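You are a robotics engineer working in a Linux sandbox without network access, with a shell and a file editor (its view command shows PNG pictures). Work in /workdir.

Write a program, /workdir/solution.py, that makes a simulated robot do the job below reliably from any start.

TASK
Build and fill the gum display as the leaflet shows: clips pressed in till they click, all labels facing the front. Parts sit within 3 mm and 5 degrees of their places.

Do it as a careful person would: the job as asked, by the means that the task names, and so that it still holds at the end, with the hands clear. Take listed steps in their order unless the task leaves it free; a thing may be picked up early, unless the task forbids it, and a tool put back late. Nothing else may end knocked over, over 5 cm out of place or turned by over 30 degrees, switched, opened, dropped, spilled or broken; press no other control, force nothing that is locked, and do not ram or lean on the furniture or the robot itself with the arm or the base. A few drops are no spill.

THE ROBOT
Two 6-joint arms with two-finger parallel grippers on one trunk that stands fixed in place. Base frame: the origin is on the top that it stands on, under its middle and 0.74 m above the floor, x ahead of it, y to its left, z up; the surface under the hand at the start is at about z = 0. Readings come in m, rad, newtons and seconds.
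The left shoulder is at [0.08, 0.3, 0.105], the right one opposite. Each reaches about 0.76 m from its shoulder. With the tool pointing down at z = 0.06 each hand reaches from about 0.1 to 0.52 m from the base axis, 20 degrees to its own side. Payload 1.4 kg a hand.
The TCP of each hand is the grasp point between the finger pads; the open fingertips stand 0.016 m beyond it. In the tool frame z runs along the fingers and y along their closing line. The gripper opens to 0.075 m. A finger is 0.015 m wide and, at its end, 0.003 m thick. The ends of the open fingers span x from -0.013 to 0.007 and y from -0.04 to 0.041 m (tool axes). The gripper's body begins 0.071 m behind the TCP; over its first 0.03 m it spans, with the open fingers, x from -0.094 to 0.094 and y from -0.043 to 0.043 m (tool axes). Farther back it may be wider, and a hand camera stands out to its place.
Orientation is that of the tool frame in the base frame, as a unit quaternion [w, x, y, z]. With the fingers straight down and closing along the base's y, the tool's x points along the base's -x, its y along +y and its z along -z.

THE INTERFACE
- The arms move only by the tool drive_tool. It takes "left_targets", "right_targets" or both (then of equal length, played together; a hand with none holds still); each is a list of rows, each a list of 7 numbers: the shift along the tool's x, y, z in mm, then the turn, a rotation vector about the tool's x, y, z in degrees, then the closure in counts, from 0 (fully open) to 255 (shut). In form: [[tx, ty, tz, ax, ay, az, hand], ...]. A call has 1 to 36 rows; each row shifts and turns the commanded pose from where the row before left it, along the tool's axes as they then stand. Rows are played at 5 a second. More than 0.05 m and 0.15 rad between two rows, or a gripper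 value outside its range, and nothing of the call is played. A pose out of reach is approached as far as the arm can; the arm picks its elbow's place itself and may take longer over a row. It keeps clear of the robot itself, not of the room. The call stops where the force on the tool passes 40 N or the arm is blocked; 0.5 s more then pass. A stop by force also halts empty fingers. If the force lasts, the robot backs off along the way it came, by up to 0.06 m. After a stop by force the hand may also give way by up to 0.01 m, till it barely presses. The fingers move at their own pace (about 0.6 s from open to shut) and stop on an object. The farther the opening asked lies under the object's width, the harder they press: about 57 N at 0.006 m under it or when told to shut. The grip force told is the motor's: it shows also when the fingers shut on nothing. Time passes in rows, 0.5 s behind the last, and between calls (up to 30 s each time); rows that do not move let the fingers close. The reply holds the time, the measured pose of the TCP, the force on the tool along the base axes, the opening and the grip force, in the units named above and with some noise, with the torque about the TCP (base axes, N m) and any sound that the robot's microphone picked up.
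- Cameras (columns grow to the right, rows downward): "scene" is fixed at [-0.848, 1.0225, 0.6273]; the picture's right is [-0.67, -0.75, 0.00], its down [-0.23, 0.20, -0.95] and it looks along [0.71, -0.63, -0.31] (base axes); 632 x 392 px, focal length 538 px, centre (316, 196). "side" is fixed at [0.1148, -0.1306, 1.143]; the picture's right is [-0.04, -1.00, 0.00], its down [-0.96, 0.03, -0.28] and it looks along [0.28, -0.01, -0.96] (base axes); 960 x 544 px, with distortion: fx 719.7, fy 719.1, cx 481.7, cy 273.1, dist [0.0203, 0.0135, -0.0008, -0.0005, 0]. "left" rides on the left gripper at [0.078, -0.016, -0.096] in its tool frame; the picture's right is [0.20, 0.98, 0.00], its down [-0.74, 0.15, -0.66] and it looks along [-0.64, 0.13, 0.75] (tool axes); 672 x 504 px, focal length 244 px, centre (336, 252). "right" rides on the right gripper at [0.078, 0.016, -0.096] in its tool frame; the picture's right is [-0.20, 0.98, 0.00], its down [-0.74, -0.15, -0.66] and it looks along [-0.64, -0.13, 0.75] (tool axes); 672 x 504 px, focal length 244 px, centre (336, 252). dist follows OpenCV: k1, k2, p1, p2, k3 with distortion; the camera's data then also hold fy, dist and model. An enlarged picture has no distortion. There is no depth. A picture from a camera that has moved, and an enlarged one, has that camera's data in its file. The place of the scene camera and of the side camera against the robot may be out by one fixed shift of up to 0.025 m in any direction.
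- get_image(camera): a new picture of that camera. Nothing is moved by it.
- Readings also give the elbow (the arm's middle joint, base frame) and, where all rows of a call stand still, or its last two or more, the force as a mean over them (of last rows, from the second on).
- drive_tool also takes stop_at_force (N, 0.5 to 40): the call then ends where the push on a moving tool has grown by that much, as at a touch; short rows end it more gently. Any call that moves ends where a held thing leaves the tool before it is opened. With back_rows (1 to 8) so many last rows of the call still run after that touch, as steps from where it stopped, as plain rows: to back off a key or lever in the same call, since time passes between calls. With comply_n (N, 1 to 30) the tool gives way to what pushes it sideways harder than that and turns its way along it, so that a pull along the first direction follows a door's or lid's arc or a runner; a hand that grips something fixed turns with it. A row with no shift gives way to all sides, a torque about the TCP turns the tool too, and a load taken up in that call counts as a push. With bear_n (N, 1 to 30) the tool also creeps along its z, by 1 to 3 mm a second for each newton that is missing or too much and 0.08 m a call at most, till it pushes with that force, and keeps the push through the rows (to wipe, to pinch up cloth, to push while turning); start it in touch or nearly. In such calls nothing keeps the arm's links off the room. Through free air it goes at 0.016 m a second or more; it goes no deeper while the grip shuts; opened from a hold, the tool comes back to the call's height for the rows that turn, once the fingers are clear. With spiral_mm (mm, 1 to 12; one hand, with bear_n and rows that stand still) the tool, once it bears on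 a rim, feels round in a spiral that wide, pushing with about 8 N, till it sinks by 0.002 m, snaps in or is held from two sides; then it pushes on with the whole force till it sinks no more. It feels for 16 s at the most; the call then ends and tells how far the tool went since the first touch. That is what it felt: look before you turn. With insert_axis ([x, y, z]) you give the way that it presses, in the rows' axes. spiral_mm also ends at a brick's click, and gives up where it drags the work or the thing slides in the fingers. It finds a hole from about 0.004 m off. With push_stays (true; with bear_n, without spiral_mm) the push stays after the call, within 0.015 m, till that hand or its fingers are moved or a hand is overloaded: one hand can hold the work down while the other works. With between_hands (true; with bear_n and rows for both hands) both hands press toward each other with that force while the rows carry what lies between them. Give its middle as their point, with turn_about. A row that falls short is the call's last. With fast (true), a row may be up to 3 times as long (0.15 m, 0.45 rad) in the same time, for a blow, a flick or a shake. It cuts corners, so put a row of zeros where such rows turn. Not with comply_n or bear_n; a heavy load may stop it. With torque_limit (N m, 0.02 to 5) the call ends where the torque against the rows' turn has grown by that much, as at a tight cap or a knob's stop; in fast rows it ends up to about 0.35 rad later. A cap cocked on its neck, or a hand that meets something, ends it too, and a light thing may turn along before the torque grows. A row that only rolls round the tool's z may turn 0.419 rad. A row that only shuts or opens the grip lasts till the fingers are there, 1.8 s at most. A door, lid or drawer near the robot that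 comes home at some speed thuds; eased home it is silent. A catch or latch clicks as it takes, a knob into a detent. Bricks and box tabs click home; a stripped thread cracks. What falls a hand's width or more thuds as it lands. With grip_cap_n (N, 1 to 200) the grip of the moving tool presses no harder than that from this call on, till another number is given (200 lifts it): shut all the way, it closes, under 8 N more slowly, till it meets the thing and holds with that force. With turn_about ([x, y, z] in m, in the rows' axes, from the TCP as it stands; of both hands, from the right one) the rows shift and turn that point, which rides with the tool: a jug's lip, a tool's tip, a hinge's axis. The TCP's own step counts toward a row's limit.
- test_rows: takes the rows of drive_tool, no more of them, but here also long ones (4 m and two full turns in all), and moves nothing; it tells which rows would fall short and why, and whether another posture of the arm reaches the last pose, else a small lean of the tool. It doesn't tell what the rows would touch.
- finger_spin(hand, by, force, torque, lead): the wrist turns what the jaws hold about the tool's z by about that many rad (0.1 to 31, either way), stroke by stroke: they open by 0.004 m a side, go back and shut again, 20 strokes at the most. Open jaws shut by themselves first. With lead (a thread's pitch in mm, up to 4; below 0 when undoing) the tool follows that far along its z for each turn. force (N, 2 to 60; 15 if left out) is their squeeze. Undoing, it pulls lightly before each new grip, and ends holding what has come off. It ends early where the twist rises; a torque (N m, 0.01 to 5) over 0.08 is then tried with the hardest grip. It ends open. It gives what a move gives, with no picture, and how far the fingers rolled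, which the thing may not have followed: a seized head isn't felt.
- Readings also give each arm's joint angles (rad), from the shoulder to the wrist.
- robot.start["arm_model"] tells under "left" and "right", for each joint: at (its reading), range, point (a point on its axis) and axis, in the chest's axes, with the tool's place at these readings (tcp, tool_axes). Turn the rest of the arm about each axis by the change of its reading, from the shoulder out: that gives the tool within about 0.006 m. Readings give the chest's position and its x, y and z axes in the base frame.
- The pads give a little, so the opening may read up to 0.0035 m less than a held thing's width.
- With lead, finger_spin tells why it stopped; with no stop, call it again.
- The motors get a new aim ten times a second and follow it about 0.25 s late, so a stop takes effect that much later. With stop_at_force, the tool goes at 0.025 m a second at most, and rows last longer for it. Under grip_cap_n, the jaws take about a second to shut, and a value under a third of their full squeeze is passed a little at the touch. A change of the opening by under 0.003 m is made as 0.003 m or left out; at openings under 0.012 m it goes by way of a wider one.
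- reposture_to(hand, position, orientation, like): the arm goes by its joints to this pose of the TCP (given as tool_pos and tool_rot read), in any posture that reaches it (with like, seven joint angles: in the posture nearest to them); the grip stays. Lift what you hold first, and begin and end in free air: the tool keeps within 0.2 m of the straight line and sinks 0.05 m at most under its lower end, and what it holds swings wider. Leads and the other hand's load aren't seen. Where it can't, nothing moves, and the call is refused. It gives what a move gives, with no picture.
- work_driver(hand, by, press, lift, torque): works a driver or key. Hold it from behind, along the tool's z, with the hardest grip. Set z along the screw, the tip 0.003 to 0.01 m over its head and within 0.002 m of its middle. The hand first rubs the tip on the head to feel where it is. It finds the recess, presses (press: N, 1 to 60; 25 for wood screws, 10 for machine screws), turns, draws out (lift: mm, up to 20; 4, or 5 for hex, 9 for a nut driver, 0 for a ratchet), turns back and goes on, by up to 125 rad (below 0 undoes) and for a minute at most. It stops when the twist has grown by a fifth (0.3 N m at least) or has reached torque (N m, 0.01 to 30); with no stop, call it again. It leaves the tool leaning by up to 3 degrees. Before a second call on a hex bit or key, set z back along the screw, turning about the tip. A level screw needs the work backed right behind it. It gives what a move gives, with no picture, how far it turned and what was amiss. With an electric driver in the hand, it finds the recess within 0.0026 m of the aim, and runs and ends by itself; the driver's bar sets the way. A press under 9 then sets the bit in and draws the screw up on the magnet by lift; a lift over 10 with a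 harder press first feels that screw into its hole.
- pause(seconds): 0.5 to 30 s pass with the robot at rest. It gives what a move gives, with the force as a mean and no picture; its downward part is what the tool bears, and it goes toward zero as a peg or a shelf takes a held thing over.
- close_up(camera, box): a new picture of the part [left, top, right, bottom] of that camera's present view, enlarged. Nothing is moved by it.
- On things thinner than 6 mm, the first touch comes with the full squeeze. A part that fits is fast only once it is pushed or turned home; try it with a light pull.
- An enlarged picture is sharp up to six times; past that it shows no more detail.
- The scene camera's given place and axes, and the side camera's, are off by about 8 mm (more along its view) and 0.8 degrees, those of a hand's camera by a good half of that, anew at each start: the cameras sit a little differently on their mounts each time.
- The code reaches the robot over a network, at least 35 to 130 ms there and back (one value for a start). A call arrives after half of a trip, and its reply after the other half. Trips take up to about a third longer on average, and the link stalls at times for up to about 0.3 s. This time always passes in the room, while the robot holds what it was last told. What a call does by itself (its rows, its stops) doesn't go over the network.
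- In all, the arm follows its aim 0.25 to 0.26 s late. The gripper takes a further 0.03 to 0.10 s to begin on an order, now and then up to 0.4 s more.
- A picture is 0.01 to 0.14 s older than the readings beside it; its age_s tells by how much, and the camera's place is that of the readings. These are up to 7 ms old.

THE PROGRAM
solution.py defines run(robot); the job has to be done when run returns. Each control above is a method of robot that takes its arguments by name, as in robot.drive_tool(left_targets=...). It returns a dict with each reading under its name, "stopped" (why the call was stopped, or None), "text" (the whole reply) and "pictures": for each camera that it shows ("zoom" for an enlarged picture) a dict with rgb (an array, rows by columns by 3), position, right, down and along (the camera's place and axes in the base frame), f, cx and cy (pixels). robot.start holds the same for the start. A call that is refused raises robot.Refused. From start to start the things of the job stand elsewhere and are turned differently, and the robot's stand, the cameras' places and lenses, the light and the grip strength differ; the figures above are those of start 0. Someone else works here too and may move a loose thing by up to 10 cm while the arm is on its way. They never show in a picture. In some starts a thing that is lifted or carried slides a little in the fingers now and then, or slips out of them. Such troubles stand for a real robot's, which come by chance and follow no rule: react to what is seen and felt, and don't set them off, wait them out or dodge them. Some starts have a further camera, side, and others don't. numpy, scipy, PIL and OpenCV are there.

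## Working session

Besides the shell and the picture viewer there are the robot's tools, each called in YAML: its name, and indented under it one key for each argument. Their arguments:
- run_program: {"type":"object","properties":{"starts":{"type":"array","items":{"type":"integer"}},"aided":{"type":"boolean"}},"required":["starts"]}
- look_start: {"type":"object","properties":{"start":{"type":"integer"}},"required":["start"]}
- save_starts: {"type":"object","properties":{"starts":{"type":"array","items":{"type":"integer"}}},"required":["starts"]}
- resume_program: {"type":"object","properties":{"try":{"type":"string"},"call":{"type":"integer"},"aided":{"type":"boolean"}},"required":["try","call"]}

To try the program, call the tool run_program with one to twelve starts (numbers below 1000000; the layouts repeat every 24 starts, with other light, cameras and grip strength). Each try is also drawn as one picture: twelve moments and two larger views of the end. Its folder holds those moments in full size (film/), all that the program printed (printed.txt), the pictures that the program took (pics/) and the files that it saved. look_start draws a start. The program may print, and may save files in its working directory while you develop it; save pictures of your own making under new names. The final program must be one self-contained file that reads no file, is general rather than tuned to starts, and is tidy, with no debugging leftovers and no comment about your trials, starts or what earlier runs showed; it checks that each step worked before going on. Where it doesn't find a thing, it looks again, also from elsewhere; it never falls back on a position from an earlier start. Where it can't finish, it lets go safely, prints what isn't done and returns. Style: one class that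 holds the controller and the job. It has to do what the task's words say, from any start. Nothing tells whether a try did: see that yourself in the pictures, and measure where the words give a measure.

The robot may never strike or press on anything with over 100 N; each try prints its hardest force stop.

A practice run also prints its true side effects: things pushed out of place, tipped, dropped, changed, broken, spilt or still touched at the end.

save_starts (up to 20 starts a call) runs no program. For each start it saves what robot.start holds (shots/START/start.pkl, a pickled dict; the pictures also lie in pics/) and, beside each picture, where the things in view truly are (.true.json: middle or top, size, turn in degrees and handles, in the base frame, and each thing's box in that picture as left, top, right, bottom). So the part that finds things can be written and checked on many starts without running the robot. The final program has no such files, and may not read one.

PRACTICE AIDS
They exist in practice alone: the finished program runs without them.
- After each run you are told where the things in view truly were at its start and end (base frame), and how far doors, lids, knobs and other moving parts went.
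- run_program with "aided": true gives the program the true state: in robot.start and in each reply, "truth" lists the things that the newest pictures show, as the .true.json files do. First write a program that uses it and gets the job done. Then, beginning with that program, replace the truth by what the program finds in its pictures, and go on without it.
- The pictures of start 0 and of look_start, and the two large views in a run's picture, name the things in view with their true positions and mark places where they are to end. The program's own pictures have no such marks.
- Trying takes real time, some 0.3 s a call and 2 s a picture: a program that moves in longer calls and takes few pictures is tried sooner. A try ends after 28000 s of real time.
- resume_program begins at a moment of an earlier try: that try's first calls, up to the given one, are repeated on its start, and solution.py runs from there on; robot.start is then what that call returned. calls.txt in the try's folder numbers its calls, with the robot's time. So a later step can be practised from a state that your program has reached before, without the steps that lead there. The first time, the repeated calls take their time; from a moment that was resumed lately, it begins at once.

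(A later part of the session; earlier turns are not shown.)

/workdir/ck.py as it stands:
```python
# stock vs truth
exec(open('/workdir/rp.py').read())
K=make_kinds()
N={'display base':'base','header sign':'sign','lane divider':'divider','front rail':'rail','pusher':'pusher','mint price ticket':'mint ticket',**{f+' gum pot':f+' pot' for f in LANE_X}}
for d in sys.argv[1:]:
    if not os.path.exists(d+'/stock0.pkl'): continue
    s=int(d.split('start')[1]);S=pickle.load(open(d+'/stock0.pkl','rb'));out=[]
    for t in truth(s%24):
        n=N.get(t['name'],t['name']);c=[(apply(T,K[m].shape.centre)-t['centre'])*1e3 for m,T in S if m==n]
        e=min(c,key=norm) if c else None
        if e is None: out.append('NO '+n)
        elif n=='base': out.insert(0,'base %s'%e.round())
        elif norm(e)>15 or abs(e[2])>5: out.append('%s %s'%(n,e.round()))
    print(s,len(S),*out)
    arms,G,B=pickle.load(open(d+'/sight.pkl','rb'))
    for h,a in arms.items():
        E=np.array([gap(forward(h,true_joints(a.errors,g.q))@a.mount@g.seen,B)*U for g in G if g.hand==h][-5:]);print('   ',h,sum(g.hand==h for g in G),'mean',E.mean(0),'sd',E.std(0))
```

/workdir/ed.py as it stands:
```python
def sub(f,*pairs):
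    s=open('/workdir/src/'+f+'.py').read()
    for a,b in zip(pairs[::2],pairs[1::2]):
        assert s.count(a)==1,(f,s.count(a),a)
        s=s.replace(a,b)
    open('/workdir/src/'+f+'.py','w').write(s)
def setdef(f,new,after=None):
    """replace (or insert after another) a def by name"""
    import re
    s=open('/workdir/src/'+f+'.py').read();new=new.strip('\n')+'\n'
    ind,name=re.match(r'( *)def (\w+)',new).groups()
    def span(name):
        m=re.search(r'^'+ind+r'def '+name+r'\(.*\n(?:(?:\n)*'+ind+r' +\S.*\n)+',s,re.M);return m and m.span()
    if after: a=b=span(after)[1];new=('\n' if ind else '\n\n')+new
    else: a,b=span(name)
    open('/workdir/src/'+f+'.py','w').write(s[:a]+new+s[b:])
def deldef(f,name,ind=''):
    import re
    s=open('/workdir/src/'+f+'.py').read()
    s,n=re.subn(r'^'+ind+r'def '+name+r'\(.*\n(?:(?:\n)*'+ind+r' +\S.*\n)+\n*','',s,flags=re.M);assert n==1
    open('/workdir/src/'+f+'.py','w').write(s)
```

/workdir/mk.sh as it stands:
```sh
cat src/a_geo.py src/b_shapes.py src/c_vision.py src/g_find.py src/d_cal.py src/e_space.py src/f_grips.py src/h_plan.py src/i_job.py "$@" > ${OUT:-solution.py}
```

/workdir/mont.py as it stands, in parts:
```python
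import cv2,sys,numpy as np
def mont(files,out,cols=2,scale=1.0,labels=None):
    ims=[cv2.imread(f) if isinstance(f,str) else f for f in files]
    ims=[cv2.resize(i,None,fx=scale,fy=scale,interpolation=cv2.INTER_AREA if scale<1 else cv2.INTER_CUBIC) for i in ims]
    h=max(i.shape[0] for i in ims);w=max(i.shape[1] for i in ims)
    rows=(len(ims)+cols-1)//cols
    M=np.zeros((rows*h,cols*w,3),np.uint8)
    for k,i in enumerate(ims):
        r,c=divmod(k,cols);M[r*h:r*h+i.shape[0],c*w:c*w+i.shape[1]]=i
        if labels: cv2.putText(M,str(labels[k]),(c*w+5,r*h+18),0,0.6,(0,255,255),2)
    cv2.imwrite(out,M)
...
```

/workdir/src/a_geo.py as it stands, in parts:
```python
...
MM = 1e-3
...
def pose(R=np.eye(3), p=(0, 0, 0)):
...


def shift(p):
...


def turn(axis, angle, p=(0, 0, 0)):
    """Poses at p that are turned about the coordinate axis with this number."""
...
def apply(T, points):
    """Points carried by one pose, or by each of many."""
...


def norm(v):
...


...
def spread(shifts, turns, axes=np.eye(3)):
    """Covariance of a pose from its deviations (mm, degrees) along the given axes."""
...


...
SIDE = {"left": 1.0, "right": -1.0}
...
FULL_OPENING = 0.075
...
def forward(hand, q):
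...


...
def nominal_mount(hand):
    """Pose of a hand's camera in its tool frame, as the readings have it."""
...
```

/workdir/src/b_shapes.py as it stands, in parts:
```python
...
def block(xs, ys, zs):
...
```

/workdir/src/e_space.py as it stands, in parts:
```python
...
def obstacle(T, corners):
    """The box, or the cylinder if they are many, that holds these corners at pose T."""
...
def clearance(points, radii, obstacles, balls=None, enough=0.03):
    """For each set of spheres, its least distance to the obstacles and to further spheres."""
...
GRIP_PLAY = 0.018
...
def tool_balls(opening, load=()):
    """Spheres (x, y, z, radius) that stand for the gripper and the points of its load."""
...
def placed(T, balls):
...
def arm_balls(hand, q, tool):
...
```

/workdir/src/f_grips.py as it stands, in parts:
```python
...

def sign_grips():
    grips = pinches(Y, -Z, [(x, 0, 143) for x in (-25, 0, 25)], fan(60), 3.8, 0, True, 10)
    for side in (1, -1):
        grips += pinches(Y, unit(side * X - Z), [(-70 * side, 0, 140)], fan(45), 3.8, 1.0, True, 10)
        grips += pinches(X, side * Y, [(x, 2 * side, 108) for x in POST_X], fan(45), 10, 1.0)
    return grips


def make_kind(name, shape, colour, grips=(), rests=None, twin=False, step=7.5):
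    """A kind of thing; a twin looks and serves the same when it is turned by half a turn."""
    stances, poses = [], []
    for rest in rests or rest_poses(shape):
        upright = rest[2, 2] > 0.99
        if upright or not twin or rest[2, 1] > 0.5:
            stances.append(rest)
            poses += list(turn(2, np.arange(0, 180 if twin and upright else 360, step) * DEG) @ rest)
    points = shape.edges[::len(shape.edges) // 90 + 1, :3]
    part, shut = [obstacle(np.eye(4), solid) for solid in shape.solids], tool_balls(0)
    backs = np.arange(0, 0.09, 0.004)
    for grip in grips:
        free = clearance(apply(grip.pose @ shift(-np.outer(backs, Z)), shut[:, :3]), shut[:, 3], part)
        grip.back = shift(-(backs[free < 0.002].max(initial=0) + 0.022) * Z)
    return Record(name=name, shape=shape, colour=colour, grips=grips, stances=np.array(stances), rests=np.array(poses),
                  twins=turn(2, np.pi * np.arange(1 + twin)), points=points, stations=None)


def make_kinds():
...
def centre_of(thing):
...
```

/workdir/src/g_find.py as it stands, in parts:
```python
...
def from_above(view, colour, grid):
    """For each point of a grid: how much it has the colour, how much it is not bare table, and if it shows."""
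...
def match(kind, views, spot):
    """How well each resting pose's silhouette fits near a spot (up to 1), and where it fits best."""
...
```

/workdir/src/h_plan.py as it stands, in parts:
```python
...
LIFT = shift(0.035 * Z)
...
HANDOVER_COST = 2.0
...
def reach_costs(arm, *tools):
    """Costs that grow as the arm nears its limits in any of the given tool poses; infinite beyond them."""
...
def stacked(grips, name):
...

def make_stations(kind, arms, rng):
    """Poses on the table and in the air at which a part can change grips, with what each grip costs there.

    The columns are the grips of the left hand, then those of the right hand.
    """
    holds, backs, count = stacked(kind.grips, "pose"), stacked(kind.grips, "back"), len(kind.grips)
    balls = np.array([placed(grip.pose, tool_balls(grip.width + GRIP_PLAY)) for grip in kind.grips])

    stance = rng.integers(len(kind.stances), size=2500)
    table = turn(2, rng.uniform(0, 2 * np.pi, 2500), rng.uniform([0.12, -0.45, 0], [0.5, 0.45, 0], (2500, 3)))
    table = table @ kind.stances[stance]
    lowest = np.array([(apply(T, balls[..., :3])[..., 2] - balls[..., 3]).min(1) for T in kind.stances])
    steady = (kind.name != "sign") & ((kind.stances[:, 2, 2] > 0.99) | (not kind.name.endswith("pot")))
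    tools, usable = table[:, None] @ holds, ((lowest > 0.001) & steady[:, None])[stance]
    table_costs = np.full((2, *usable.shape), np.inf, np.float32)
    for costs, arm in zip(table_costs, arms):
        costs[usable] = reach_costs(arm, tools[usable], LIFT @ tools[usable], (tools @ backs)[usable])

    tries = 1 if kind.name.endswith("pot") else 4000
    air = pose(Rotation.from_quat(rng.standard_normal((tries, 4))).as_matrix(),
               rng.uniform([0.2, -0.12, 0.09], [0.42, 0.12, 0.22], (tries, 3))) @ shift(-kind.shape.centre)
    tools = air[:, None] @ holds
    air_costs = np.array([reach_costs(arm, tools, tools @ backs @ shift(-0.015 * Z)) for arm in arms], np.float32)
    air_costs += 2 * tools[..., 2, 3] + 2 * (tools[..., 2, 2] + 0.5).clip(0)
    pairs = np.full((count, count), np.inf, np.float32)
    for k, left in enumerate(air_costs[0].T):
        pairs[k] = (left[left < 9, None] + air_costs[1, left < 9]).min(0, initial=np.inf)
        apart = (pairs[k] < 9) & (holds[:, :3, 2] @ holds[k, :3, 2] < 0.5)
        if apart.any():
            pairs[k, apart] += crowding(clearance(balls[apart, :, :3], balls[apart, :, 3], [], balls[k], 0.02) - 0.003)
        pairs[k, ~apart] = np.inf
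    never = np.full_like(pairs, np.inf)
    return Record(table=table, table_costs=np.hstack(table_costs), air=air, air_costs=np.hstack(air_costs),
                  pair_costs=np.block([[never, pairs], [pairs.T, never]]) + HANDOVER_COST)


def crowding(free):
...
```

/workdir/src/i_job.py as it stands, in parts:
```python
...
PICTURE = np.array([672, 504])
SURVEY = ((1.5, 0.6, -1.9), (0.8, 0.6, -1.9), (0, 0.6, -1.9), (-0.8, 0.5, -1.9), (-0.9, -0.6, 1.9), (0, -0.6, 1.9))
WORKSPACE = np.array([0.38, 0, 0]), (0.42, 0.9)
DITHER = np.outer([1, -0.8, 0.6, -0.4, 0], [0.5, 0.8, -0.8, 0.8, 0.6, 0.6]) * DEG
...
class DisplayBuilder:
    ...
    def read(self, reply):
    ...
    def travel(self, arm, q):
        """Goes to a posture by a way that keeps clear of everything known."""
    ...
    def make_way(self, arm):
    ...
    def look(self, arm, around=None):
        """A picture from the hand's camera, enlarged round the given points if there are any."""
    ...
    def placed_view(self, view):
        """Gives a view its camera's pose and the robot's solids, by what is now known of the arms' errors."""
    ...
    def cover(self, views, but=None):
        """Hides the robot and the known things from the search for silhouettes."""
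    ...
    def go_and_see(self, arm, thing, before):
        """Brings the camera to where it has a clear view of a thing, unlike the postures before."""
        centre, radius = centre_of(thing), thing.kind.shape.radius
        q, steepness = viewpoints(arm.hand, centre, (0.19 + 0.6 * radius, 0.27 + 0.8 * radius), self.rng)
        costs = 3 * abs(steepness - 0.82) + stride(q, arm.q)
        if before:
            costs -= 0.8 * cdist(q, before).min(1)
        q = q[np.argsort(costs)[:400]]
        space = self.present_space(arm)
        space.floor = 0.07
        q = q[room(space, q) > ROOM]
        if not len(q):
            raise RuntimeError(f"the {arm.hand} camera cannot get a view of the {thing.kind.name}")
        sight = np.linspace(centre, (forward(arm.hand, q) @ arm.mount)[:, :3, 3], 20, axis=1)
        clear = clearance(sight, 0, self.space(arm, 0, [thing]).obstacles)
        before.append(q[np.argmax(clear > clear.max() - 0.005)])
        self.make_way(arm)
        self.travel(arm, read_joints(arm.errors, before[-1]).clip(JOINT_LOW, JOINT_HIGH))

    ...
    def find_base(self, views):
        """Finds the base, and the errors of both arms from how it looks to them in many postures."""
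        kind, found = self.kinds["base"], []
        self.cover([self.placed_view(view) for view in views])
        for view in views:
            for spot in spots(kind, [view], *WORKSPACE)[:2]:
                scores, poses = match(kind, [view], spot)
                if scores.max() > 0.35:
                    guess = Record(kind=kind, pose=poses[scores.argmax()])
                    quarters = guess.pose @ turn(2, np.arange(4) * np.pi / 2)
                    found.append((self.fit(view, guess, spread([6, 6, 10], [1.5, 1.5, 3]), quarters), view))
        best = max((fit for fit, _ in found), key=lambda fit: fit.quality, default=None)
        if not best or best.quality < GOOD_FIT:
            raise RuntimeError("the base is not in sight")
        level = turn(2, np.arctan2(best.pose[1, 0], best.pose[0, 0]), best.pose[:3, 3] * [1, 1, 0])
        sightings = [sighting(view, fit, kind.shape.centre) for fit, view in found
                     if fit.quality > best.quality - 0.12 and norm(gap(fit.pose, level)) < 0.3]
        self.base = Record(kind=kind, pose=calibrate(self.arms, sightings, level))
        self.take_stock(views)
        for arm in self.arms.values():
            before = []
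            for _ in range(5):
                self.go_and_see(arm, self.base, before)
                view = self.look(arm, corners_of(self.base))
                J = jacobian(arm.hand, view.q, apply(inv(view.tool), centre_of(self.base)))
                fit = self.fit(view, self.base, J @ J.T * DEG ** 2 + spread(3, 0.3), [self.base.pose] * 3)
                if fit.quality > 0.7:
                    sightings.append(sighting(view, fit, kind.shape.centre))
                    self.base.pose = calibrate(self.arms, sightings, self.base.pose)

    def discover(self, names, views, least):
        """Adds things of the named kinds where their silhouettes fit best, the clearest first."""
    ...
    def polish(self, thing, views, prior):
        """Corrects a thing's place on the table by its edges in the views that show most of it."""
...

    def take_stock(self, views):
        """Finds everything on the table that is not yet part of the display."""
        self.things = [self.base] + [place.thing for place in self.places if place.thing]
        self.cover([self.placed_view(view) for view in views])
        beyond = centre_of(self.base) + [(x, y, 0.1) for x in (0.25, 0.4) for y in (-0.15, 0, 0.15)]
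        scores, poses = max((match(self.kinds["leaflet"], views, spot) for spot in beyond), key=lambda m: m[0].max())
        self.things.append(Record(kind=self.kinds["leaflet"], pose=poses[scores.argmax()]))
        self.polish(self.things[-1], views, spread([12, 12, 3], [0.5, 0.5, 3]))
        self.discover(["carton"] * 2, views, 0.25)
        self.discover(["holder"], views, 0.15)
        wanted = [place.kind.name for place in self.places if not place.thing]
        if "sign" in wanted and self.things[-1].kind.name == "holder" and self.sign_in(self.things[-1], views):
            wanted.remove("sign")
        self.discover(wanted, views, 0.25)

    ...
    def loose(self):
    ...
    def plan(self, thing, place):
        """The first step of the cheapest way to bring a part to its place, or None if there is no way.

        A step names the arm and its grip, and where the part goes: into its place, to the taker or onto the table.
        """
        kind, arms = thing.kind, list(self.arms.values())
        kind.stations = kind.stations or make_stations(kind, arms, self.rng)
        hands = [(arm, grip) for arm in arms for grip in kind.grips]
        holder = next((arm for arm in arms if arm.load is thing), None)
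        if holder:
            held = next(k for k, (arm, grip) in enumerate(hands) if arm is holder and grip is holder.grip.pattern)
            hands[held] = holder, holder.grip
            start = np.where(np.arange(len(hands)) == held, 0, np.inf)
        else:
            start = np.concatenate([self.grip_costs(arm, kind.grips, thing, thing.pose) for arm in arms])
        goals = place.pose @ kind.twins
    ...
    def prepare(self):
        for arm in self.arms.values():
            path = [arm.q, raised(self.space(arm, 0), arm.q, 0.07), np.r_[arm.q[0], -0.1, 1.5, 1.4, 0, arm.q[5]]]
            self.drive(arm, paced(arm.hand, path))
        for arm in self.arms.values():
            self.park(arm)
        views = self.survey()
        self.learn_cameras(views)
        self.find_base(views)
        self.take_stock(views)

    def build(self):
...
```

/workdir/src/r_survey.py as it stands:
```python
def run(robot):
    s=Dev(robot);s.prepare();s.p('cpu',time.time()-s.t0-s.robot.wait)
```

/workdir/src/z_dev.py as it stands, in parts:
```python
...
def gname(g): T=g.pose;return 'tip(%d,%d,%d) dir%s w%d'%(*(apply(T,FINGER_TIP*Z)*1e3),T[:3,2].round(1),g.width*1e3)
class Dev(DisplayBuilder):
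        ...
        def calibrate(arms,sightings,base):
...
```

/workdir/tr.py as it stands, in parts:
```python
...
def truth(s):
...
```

View /workdir/v/a.png

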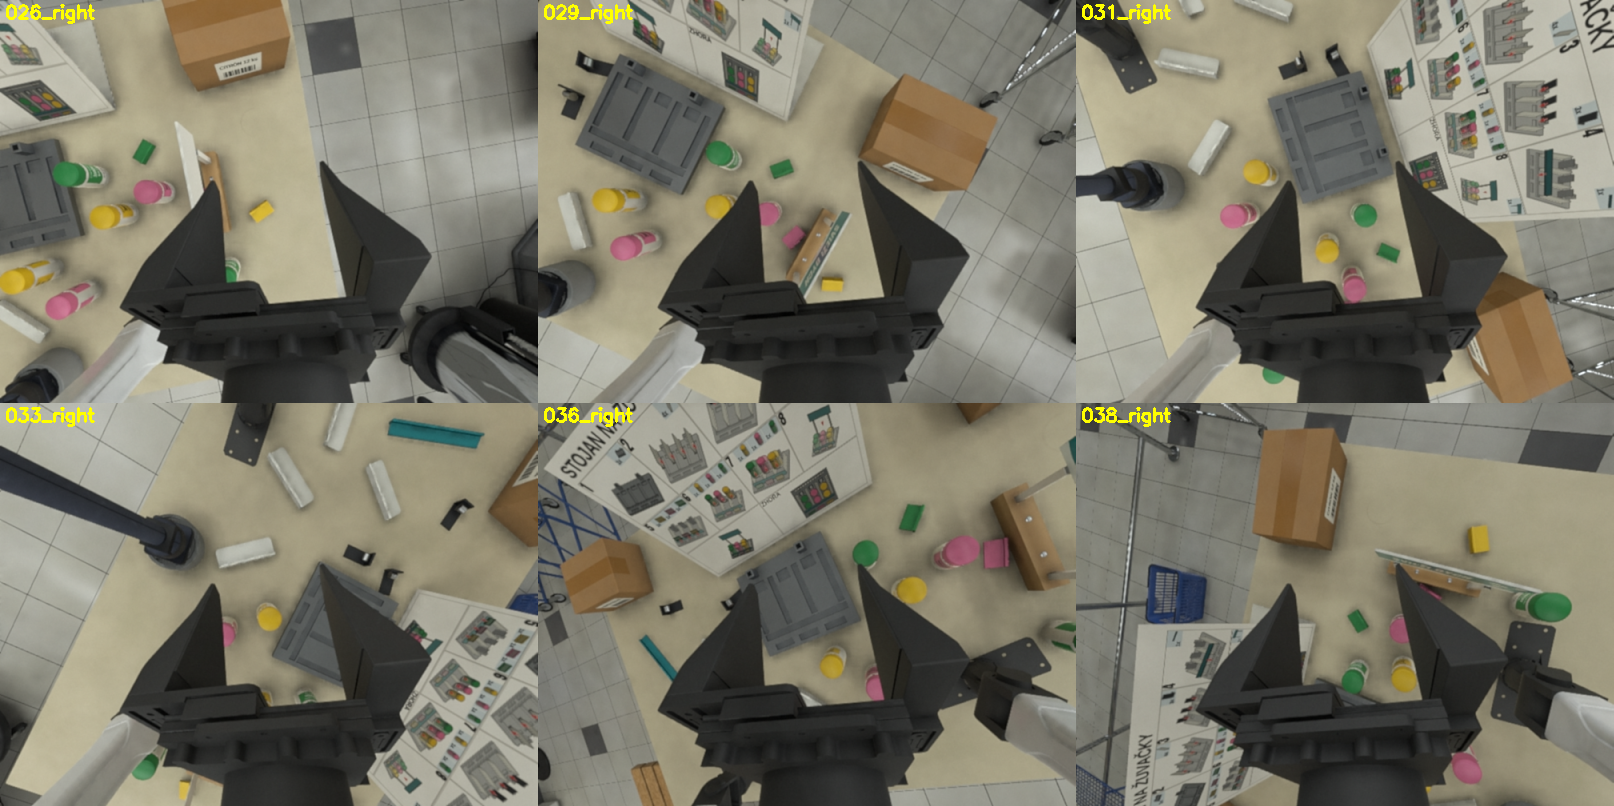

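```bash
cd /workdir && python - <<'EOF'
from ed import *
sub('i_job','''SURVEY = ((1.5, 0.6, -1.9), (0.8, 0.6, -1.9), (0, 0.6, -1.9), (-0.8, 0.5, -1.9), (-0.9, -0.6, 1.9), (0, -0.6, 1.9))
''','''SURVEY = ((1.7, 0.6, -1.9), (1.1, 0.5, -1.9, 0.7), (0.7, 0.6, -1.9), (0, 0.6, -1.9), (-0.8, 0.5, -1.9),
          (-0.9, -0.6, 1.9), (-0.1, -0.5, 1.9, 0.6), (0.5, -0.6, 1.9))
''')
setdef('i_job','''
def high_posture(hand, yaw, lean, roll, stretch=0.0):
    """A posture well above everything on the table; the right arm mirrors the left."""
    return np.array([yaw * SIDE[hand], stretch - 0.2, 1.5 - 1.2 * stretch, 1.45, lean * SIDE[hand], roll * SIDE[hand]])
''')
setdef('i_job','''
    def find_fixtures(self, views):
        """Finds the tall things round the base: the leaflet, the cartons, and the sign in its holder."""
        self.things = [self.base]
        self.cover([self.placed_view(view) for view in views])
        beyond = centre_of(self.base) + [(x, y, 0.1) for x in (0.25, 0.4) for y in (-0.15, 0, 0.15)]
        scores, poses = max((match(self.kinds["leaflet"], views, spot) for spot in beyond), key=lambda m: m[0].max())
        self.things.append(Record(kind=self.kinds["leaflet"], pose=poses[scores.argmax()]))
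        self.polish(self.things[-1], views, spread([12, 12, 3], [0.5, 0.5, 3]))
        self.discover(["carton"] * 2, views, 0.25)
        self.discover(["holder"], views, 0.15)
        if self.things[-1].kind.name != "holder":
            raise RuntimeError("the sign's holder is not in sight")
        sign = Record(kind=self.kinds["sign"], pose=self.things[-1].pose @ shift(0.004 * Z))
        self.things.append(sign)
        self.polish(sign, views, spread([6, 6, 2], [0.5, 0.5, 3]))
        if sum(print_ahead(sign, view) for view in views) < 0:
            sign.pose = sign.pose @ turn(2, np.pi)
''','polish')
setdef('i_job','''
    def take_stock(self, views):
        """Finds the parts that are still missing."""
        wanted = [place.kind.name for place in self.places if not place.thing]
        for thing in self.loose():
            wanted.remove(thing.kind.name)
        self.discover(wanted, views, 0.25)
''')
deldef('i_job','sign_in','    ')
sub('i_job','''calibrate(self.arms, sightings, level))
        self.take_stock(views)''','''calibrate(self.arms, sightings, level))
        self.find_fixtures(views)''','space.floor = 0.07','space.floor = 0.075',
'''        self.find_base(views)
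''','''        self.find_base(views)
        self.find_fixtures(views)
''','''        kind.stations = kind.stations or make_stations(kind, arms, self.rng)
''','','''        self.take_stock(views)

    def build''','''        self.take_stock(views)
        for place in self.places:
            alike = [kind.stations for kind in self.kinds.values() if kind.stations and kind.shape is place.kind.shape]
            place.kind.stations = alike[0] if alike else make_stations(place.kind, self.arms.values(), self.rng)

    def build''')
setdef('g_find','''
def print_ahead(sign, view):
    """Above zero if a view shows the sign's print on its front or its blank side behind; below zero if the reverse."""
    plate = apply(sign.pose, block(range(-80, 81, 8), [0], range(125, 166, 5)) * MM)
    tint, _, shown = from_above(view, sign.kind.colour, plate[:, None])
    eye = (view.pose[:3, 3] - plate.mean(0)) @ sign.pose[:3, :3]
    return (tint - 0.25 * shown).mean() * -eye[1] / norm(eye) ** 3
''','match')
setdef('h_plan','''
def make_stations(kind, arms, rng):
    """Poses on the table and in the air at which a part can change grips, with what each grip costs there.

    The columns are the grips of the left hand, then those of the right hand.
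    """
    is_pot, count = kind.name.endswith("pot"), len(kind.grips)
    balls = np.array([placed(grip.pose, tool_balls(grip.width + GRIP_PLAY)) for grip in kind.grips])
    stance = rng.integers(1 if is_pot else len(kind.stances), size=2500)
    table = turn(2, rng.uniform(0, 2 * np.pi, 2500), rng.uniform([0.12, -0.45, 0], [0.5, 0.45, 0], (2500, 3)))
    table = table @ kind.stances[stance]
    air = pose(Rotation.from_quat(rng.standard_normal((4000, 4))).as_matrix(),
               rng.uniform([0.2, -0.12, 0.09], [0.42, 0.12, 0.22], (4000, 3))) @ shift(-kind.shape.centre)
    table_costs, air_costs = (np.full((len(poses), 2 * count), np.inf, np.float32) for poses in (table, air))
    for k, (arm, (grip, hand)) in enumerate(product(arms, zip(kind.grips, balls))):
        usable = ((apply(kind.stances, hand[:, :3])[..., 2] - hand[:, 3]).min(1) > 0.001)[stance]
        if kind.name != "sign":
            tools = table[usable] @ grip.pose
            table_costs[usable, k] = reach_costs(arm, tools, LIFT @ tools, tools @ grip.back)
        if not is_pot:
            tools = air @ grip.pose
            air_costs[:, k] = reach_costs(arm, tools, tools @ grip.back @ shift(-0.015 * Z))
            air_costs[:, k] += 2 * tools[:, 2, 3] + 2 * (tools[:, 2, 2] + 0.5).clip(0)

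    ways = stacked(kind.grips, "pose")[:, :3, 2]
    pairs = np.full((2 * count, 2 * count), np.inf, np.float32)
    for k, left in enumerate(air_costs.T[:count]):
        both = (left[left < 9, None] + air_costs[left < 9, count:]).min(0, initial=np.inf)
        apart = np.flatnonzero((both < 9) & (ways @ ways[k] < 0.5))
        if len(apart):
            free = clearance(balls[apart, :, :3], balls[apart, :, 3], [], balls[k], 0.02)
            pairs[k, count + apart] = pairs[count + apart, k] = both[apart] + crowding(free - 0.003) + HANDOVER_COST
    return Record(table=table, table_costs=table_costs, air=air, air_costs=air_costs, pair_costs=pairs)
''')
EOF
cat > t6.py <<'EOF'
exec(open('/workdir/rp.py').read())
K=make_kinds()
for n in ('divider','rail','pusher','sign','mint ticket','mint pot'):
    G=K[n].grips;b=np.array([-g.back[2,3]*1e3 for g in G]).round()
    print(n,dict(zip(*[x.tolist() for x in np.unique(b,return_counts=True)])))
    for g in [g for g in G if g.back[2,3]<-.075][:40:5]: print('   ',gname(g),g.pose[:3,0].round(1),g.back[2,3])
EOF
python t6.py
```

```text
divider {26.0: 80, 30.0: 56, 34.0: 4, 50.0: 4, 54.0: 46, 58.0: 12, 62.0: 16, 70.0: 6, 74.0: 6, 86.0: 2, 94.0: 2}
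    tip(-40,0,14) dir[-0.9  0.  -0.5] w2 [-0.5  0.   0.9] -0.094
rail {26.0: 80, 30.0: 48, 38.0: 36, 42.0: 22, 46.0: 28, 50.0: 8, 54.0: 2, 58.0: 4, 62.0: 4, 98.0: 2}
    tip(-50,0,14) dir[-0.9  0.  -0.5] w2 [-0.5  0.   0.9] -0.098
pusher {34.0: 4, 38.0: 12, 42.0: 22, 46.0: 9, 50.0: 1, 54.0: 30, 58.0: 10}
sign {30.0: 40, 34.0: 12, 42.0: 4, 58.0: 14, 62.0: 16, 66.0: 20, 70.0: 8, 78.0: 12, 98.0: 6, 102.0: 2, 106.0: 2, 110.0: 2}
    tip(-16,0,137) dir[ 0.9  0.  -0.5] w3 [-0.5  0.  -0.9] -0.098
    tip(-31,0,135) dir[-0.7  0.  -0.7] w3 [ 0.7  0.  -0.7] -0.078
    tip(6,0,135) dir[ 0.7  0.  -0.7] w3 [-0.7  0.  -0.7] -0.078
    tip(-8,0,137) dir[-0.9  0.  -0.5] w3 [ 0.5  0.  -0.9] -0.098
    tip(17,0,136) dir[-0.7  0.  -0.7] w3 [-0.7  0.   0.7] -0.078
mint ticket {26.0: 38, 30.0: 42, 34.0: 4, 38.0: 16, 42.0: 20, 46.0: 34, 50.0: 16}
mint pot {38.0: 72, 42.0: 48, 46.0: 48, 50.0: 48, 54.0: 144}
```

```bash
cd /workdir && python - <<'EOF'
from ed import *
sub('f_grips','''    part, shut = [obstacle(np.eye(4), solid) for solid in shape.solids], tool_balls(0)
    backs = np.arange(0, 0.09, 0.004)
    for grip in grips:
        free = clearance(apply(grip.pose @ shift(-np.outer(backs, Z)), shut[:, :3]), shut[:, 3], part)
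        grip.back = shift(-(backs[free < 0.002].max(initial=0) + 0.022) * Z)
''','''    grips = list(fitting(grips, shape))
''')
setdef('f_grips','''
def fitting(grips, shape):
    """The grips in which only the pads touch a shape, each with the way back that frees the fingers from it."""
    part, backs = [obstacle(np.eye(4), solid) for solid in shape.solids], np.arange(0, 0.09, 0.004)
    for grip in grips:
        shut, held = tool_balls(0), placed(grip.pose, tool_balls(grip.width + 2 * MM))
        free = clearance(apply(grip.pose @ shift(-np.outer(backs, Z)), shut[:, :3]), shut[:, 3], part)
        back = backs[free < 0.002].max(initial=0) + 0.022
        if back < 0.072 and clearance(held[:, :3], held[:, 3], part) > 0:
            yield Record(**vars(grip), back=shift(-back * Z))
''','sign_grips')
EOF
python t6.py; python - <<'EOF'
from ed import *
setdef('i_job','''
    def survey(self, wander=0.0):
        """Pictures of the whole table from both hands."""
        views = []
        for arm in self.arms.values():
            self.make_way(arm)
            arm.asked_opening = FULL_OPENING
            for yaw, *rest in SURVEY:
                self.travel(arm, high_posture(arm.hand, yaw + self.rng.uniform(-wander, wander), *rest))
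                views.append(self.look(arm))
        return views
''')
EOF
cat > t7.py <<'EOF'
exec(open('/workdir/rp.py').read())
for p in SURVEY:
    T=forward('right',high_posture('right',*p));C=T@nominal_mount('right');print(p,T[:3,3],C[:3,3],C[:3,2],-C[:3,1],(arm_balls('right',high_posture('right',*p),tool_balls(.075))[3:]@[0,0,1,-1]).min())
EOF
python t7.py
```

```text
divider {26.0: 80, 30.0: 52, 50.0: 4, 54.0: 46, 58.0: 12, 62.0: 14, 70.0: 6}
rail {26.0: 80, 30.0: 44, 38.0: 32, 42.0: 22, 46.0: 16, 50.0: 6, 58.0: 2}
pusher {34.0: 4, 38.0: 12, 42.0: 22, 46.0: 7, 50.0: 1, 54.0: 30, 58.0: 10}
sign {30.0: 36, 34.0: 8, 58.0: 14, 62.0: 16, 66.0: 16, 70.0: 8}
mint ticket {26.0: 38, 30.0: 42, 34.0: 4, 38.0: 16, 42.0: 20, 46.0: 30, 50.0: 12}
mint pot {38.0: 72, 42.0: 48, 46.0: 48, 50.0: 48, 54.0: 144}
(1.7, 0.6, -1.9) [ 0.15 -0.59  0.32] [ 0.16 -0.58  0.44] [-0.05 -0.05 -1.  ] [ 0.85 -0.53 -0.02] 0.2861836865298767
(1.1, 0.5, -1.9, 0.7) [ 0.37 -0.66  0.32] [ 0.37 -0.63  0.45] [-0.04 -0.23 -0.97] [ 1.   -0.01 -0.03] 0.2882949904109696
(0.7, 0.6, -1.9) [ 0.35 -0.38  0.32] [ 0.35 -0.37  0.44] [ 0.01 -0.06 -1.  ] [ 0.91  0.42 -0.02] 0.2861836865298767
(0, 0.6, -1.9) [ 0.33 -0.17  0.32] [ 0.32 -0.17  0.44] [ 0.05 -0.04 -1.  ] [ 0.42  0.91 -0.02] 0.2861836865298767
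(-0.8, 0.5, -1.9) [ 0.17 -0.02  0.31] [ 0.15 -0.02  0.43] [ 0.13 -0.06 -0.99] [-0.32  0.94 -0.1 ] 0.28228564109008475
(-0.9, -0.6, 1.9) [ 0.33 -0.17  0.32] [ 0.31 -0.2   0.44] [ 0.1   0.31 -0.95] [ 0.86 -0.51 -0.07] 0.2861836865298767
(-0.1, -0.5, 1.9, 0.6) [ 0.51 -0.37  0.33] [ 0.46 -0.4   0.44] [ 0.38  0.25 -0.89] [ 0.29 -0.95 -0.14] 0.29499055006012587
(0.5, -0.6, 1.9) [ 0.24 -0.54  0.32] [ 0.2  -0.53  0.44] [ 0.32 -0.05 -0.95] [-0.36 -0.93 -0.07] 0.2861836865298767
```

```bash
cd /workdir && sh mk.sh src/z_dev.py src/r_survey.py
```

```text
(no output)
```

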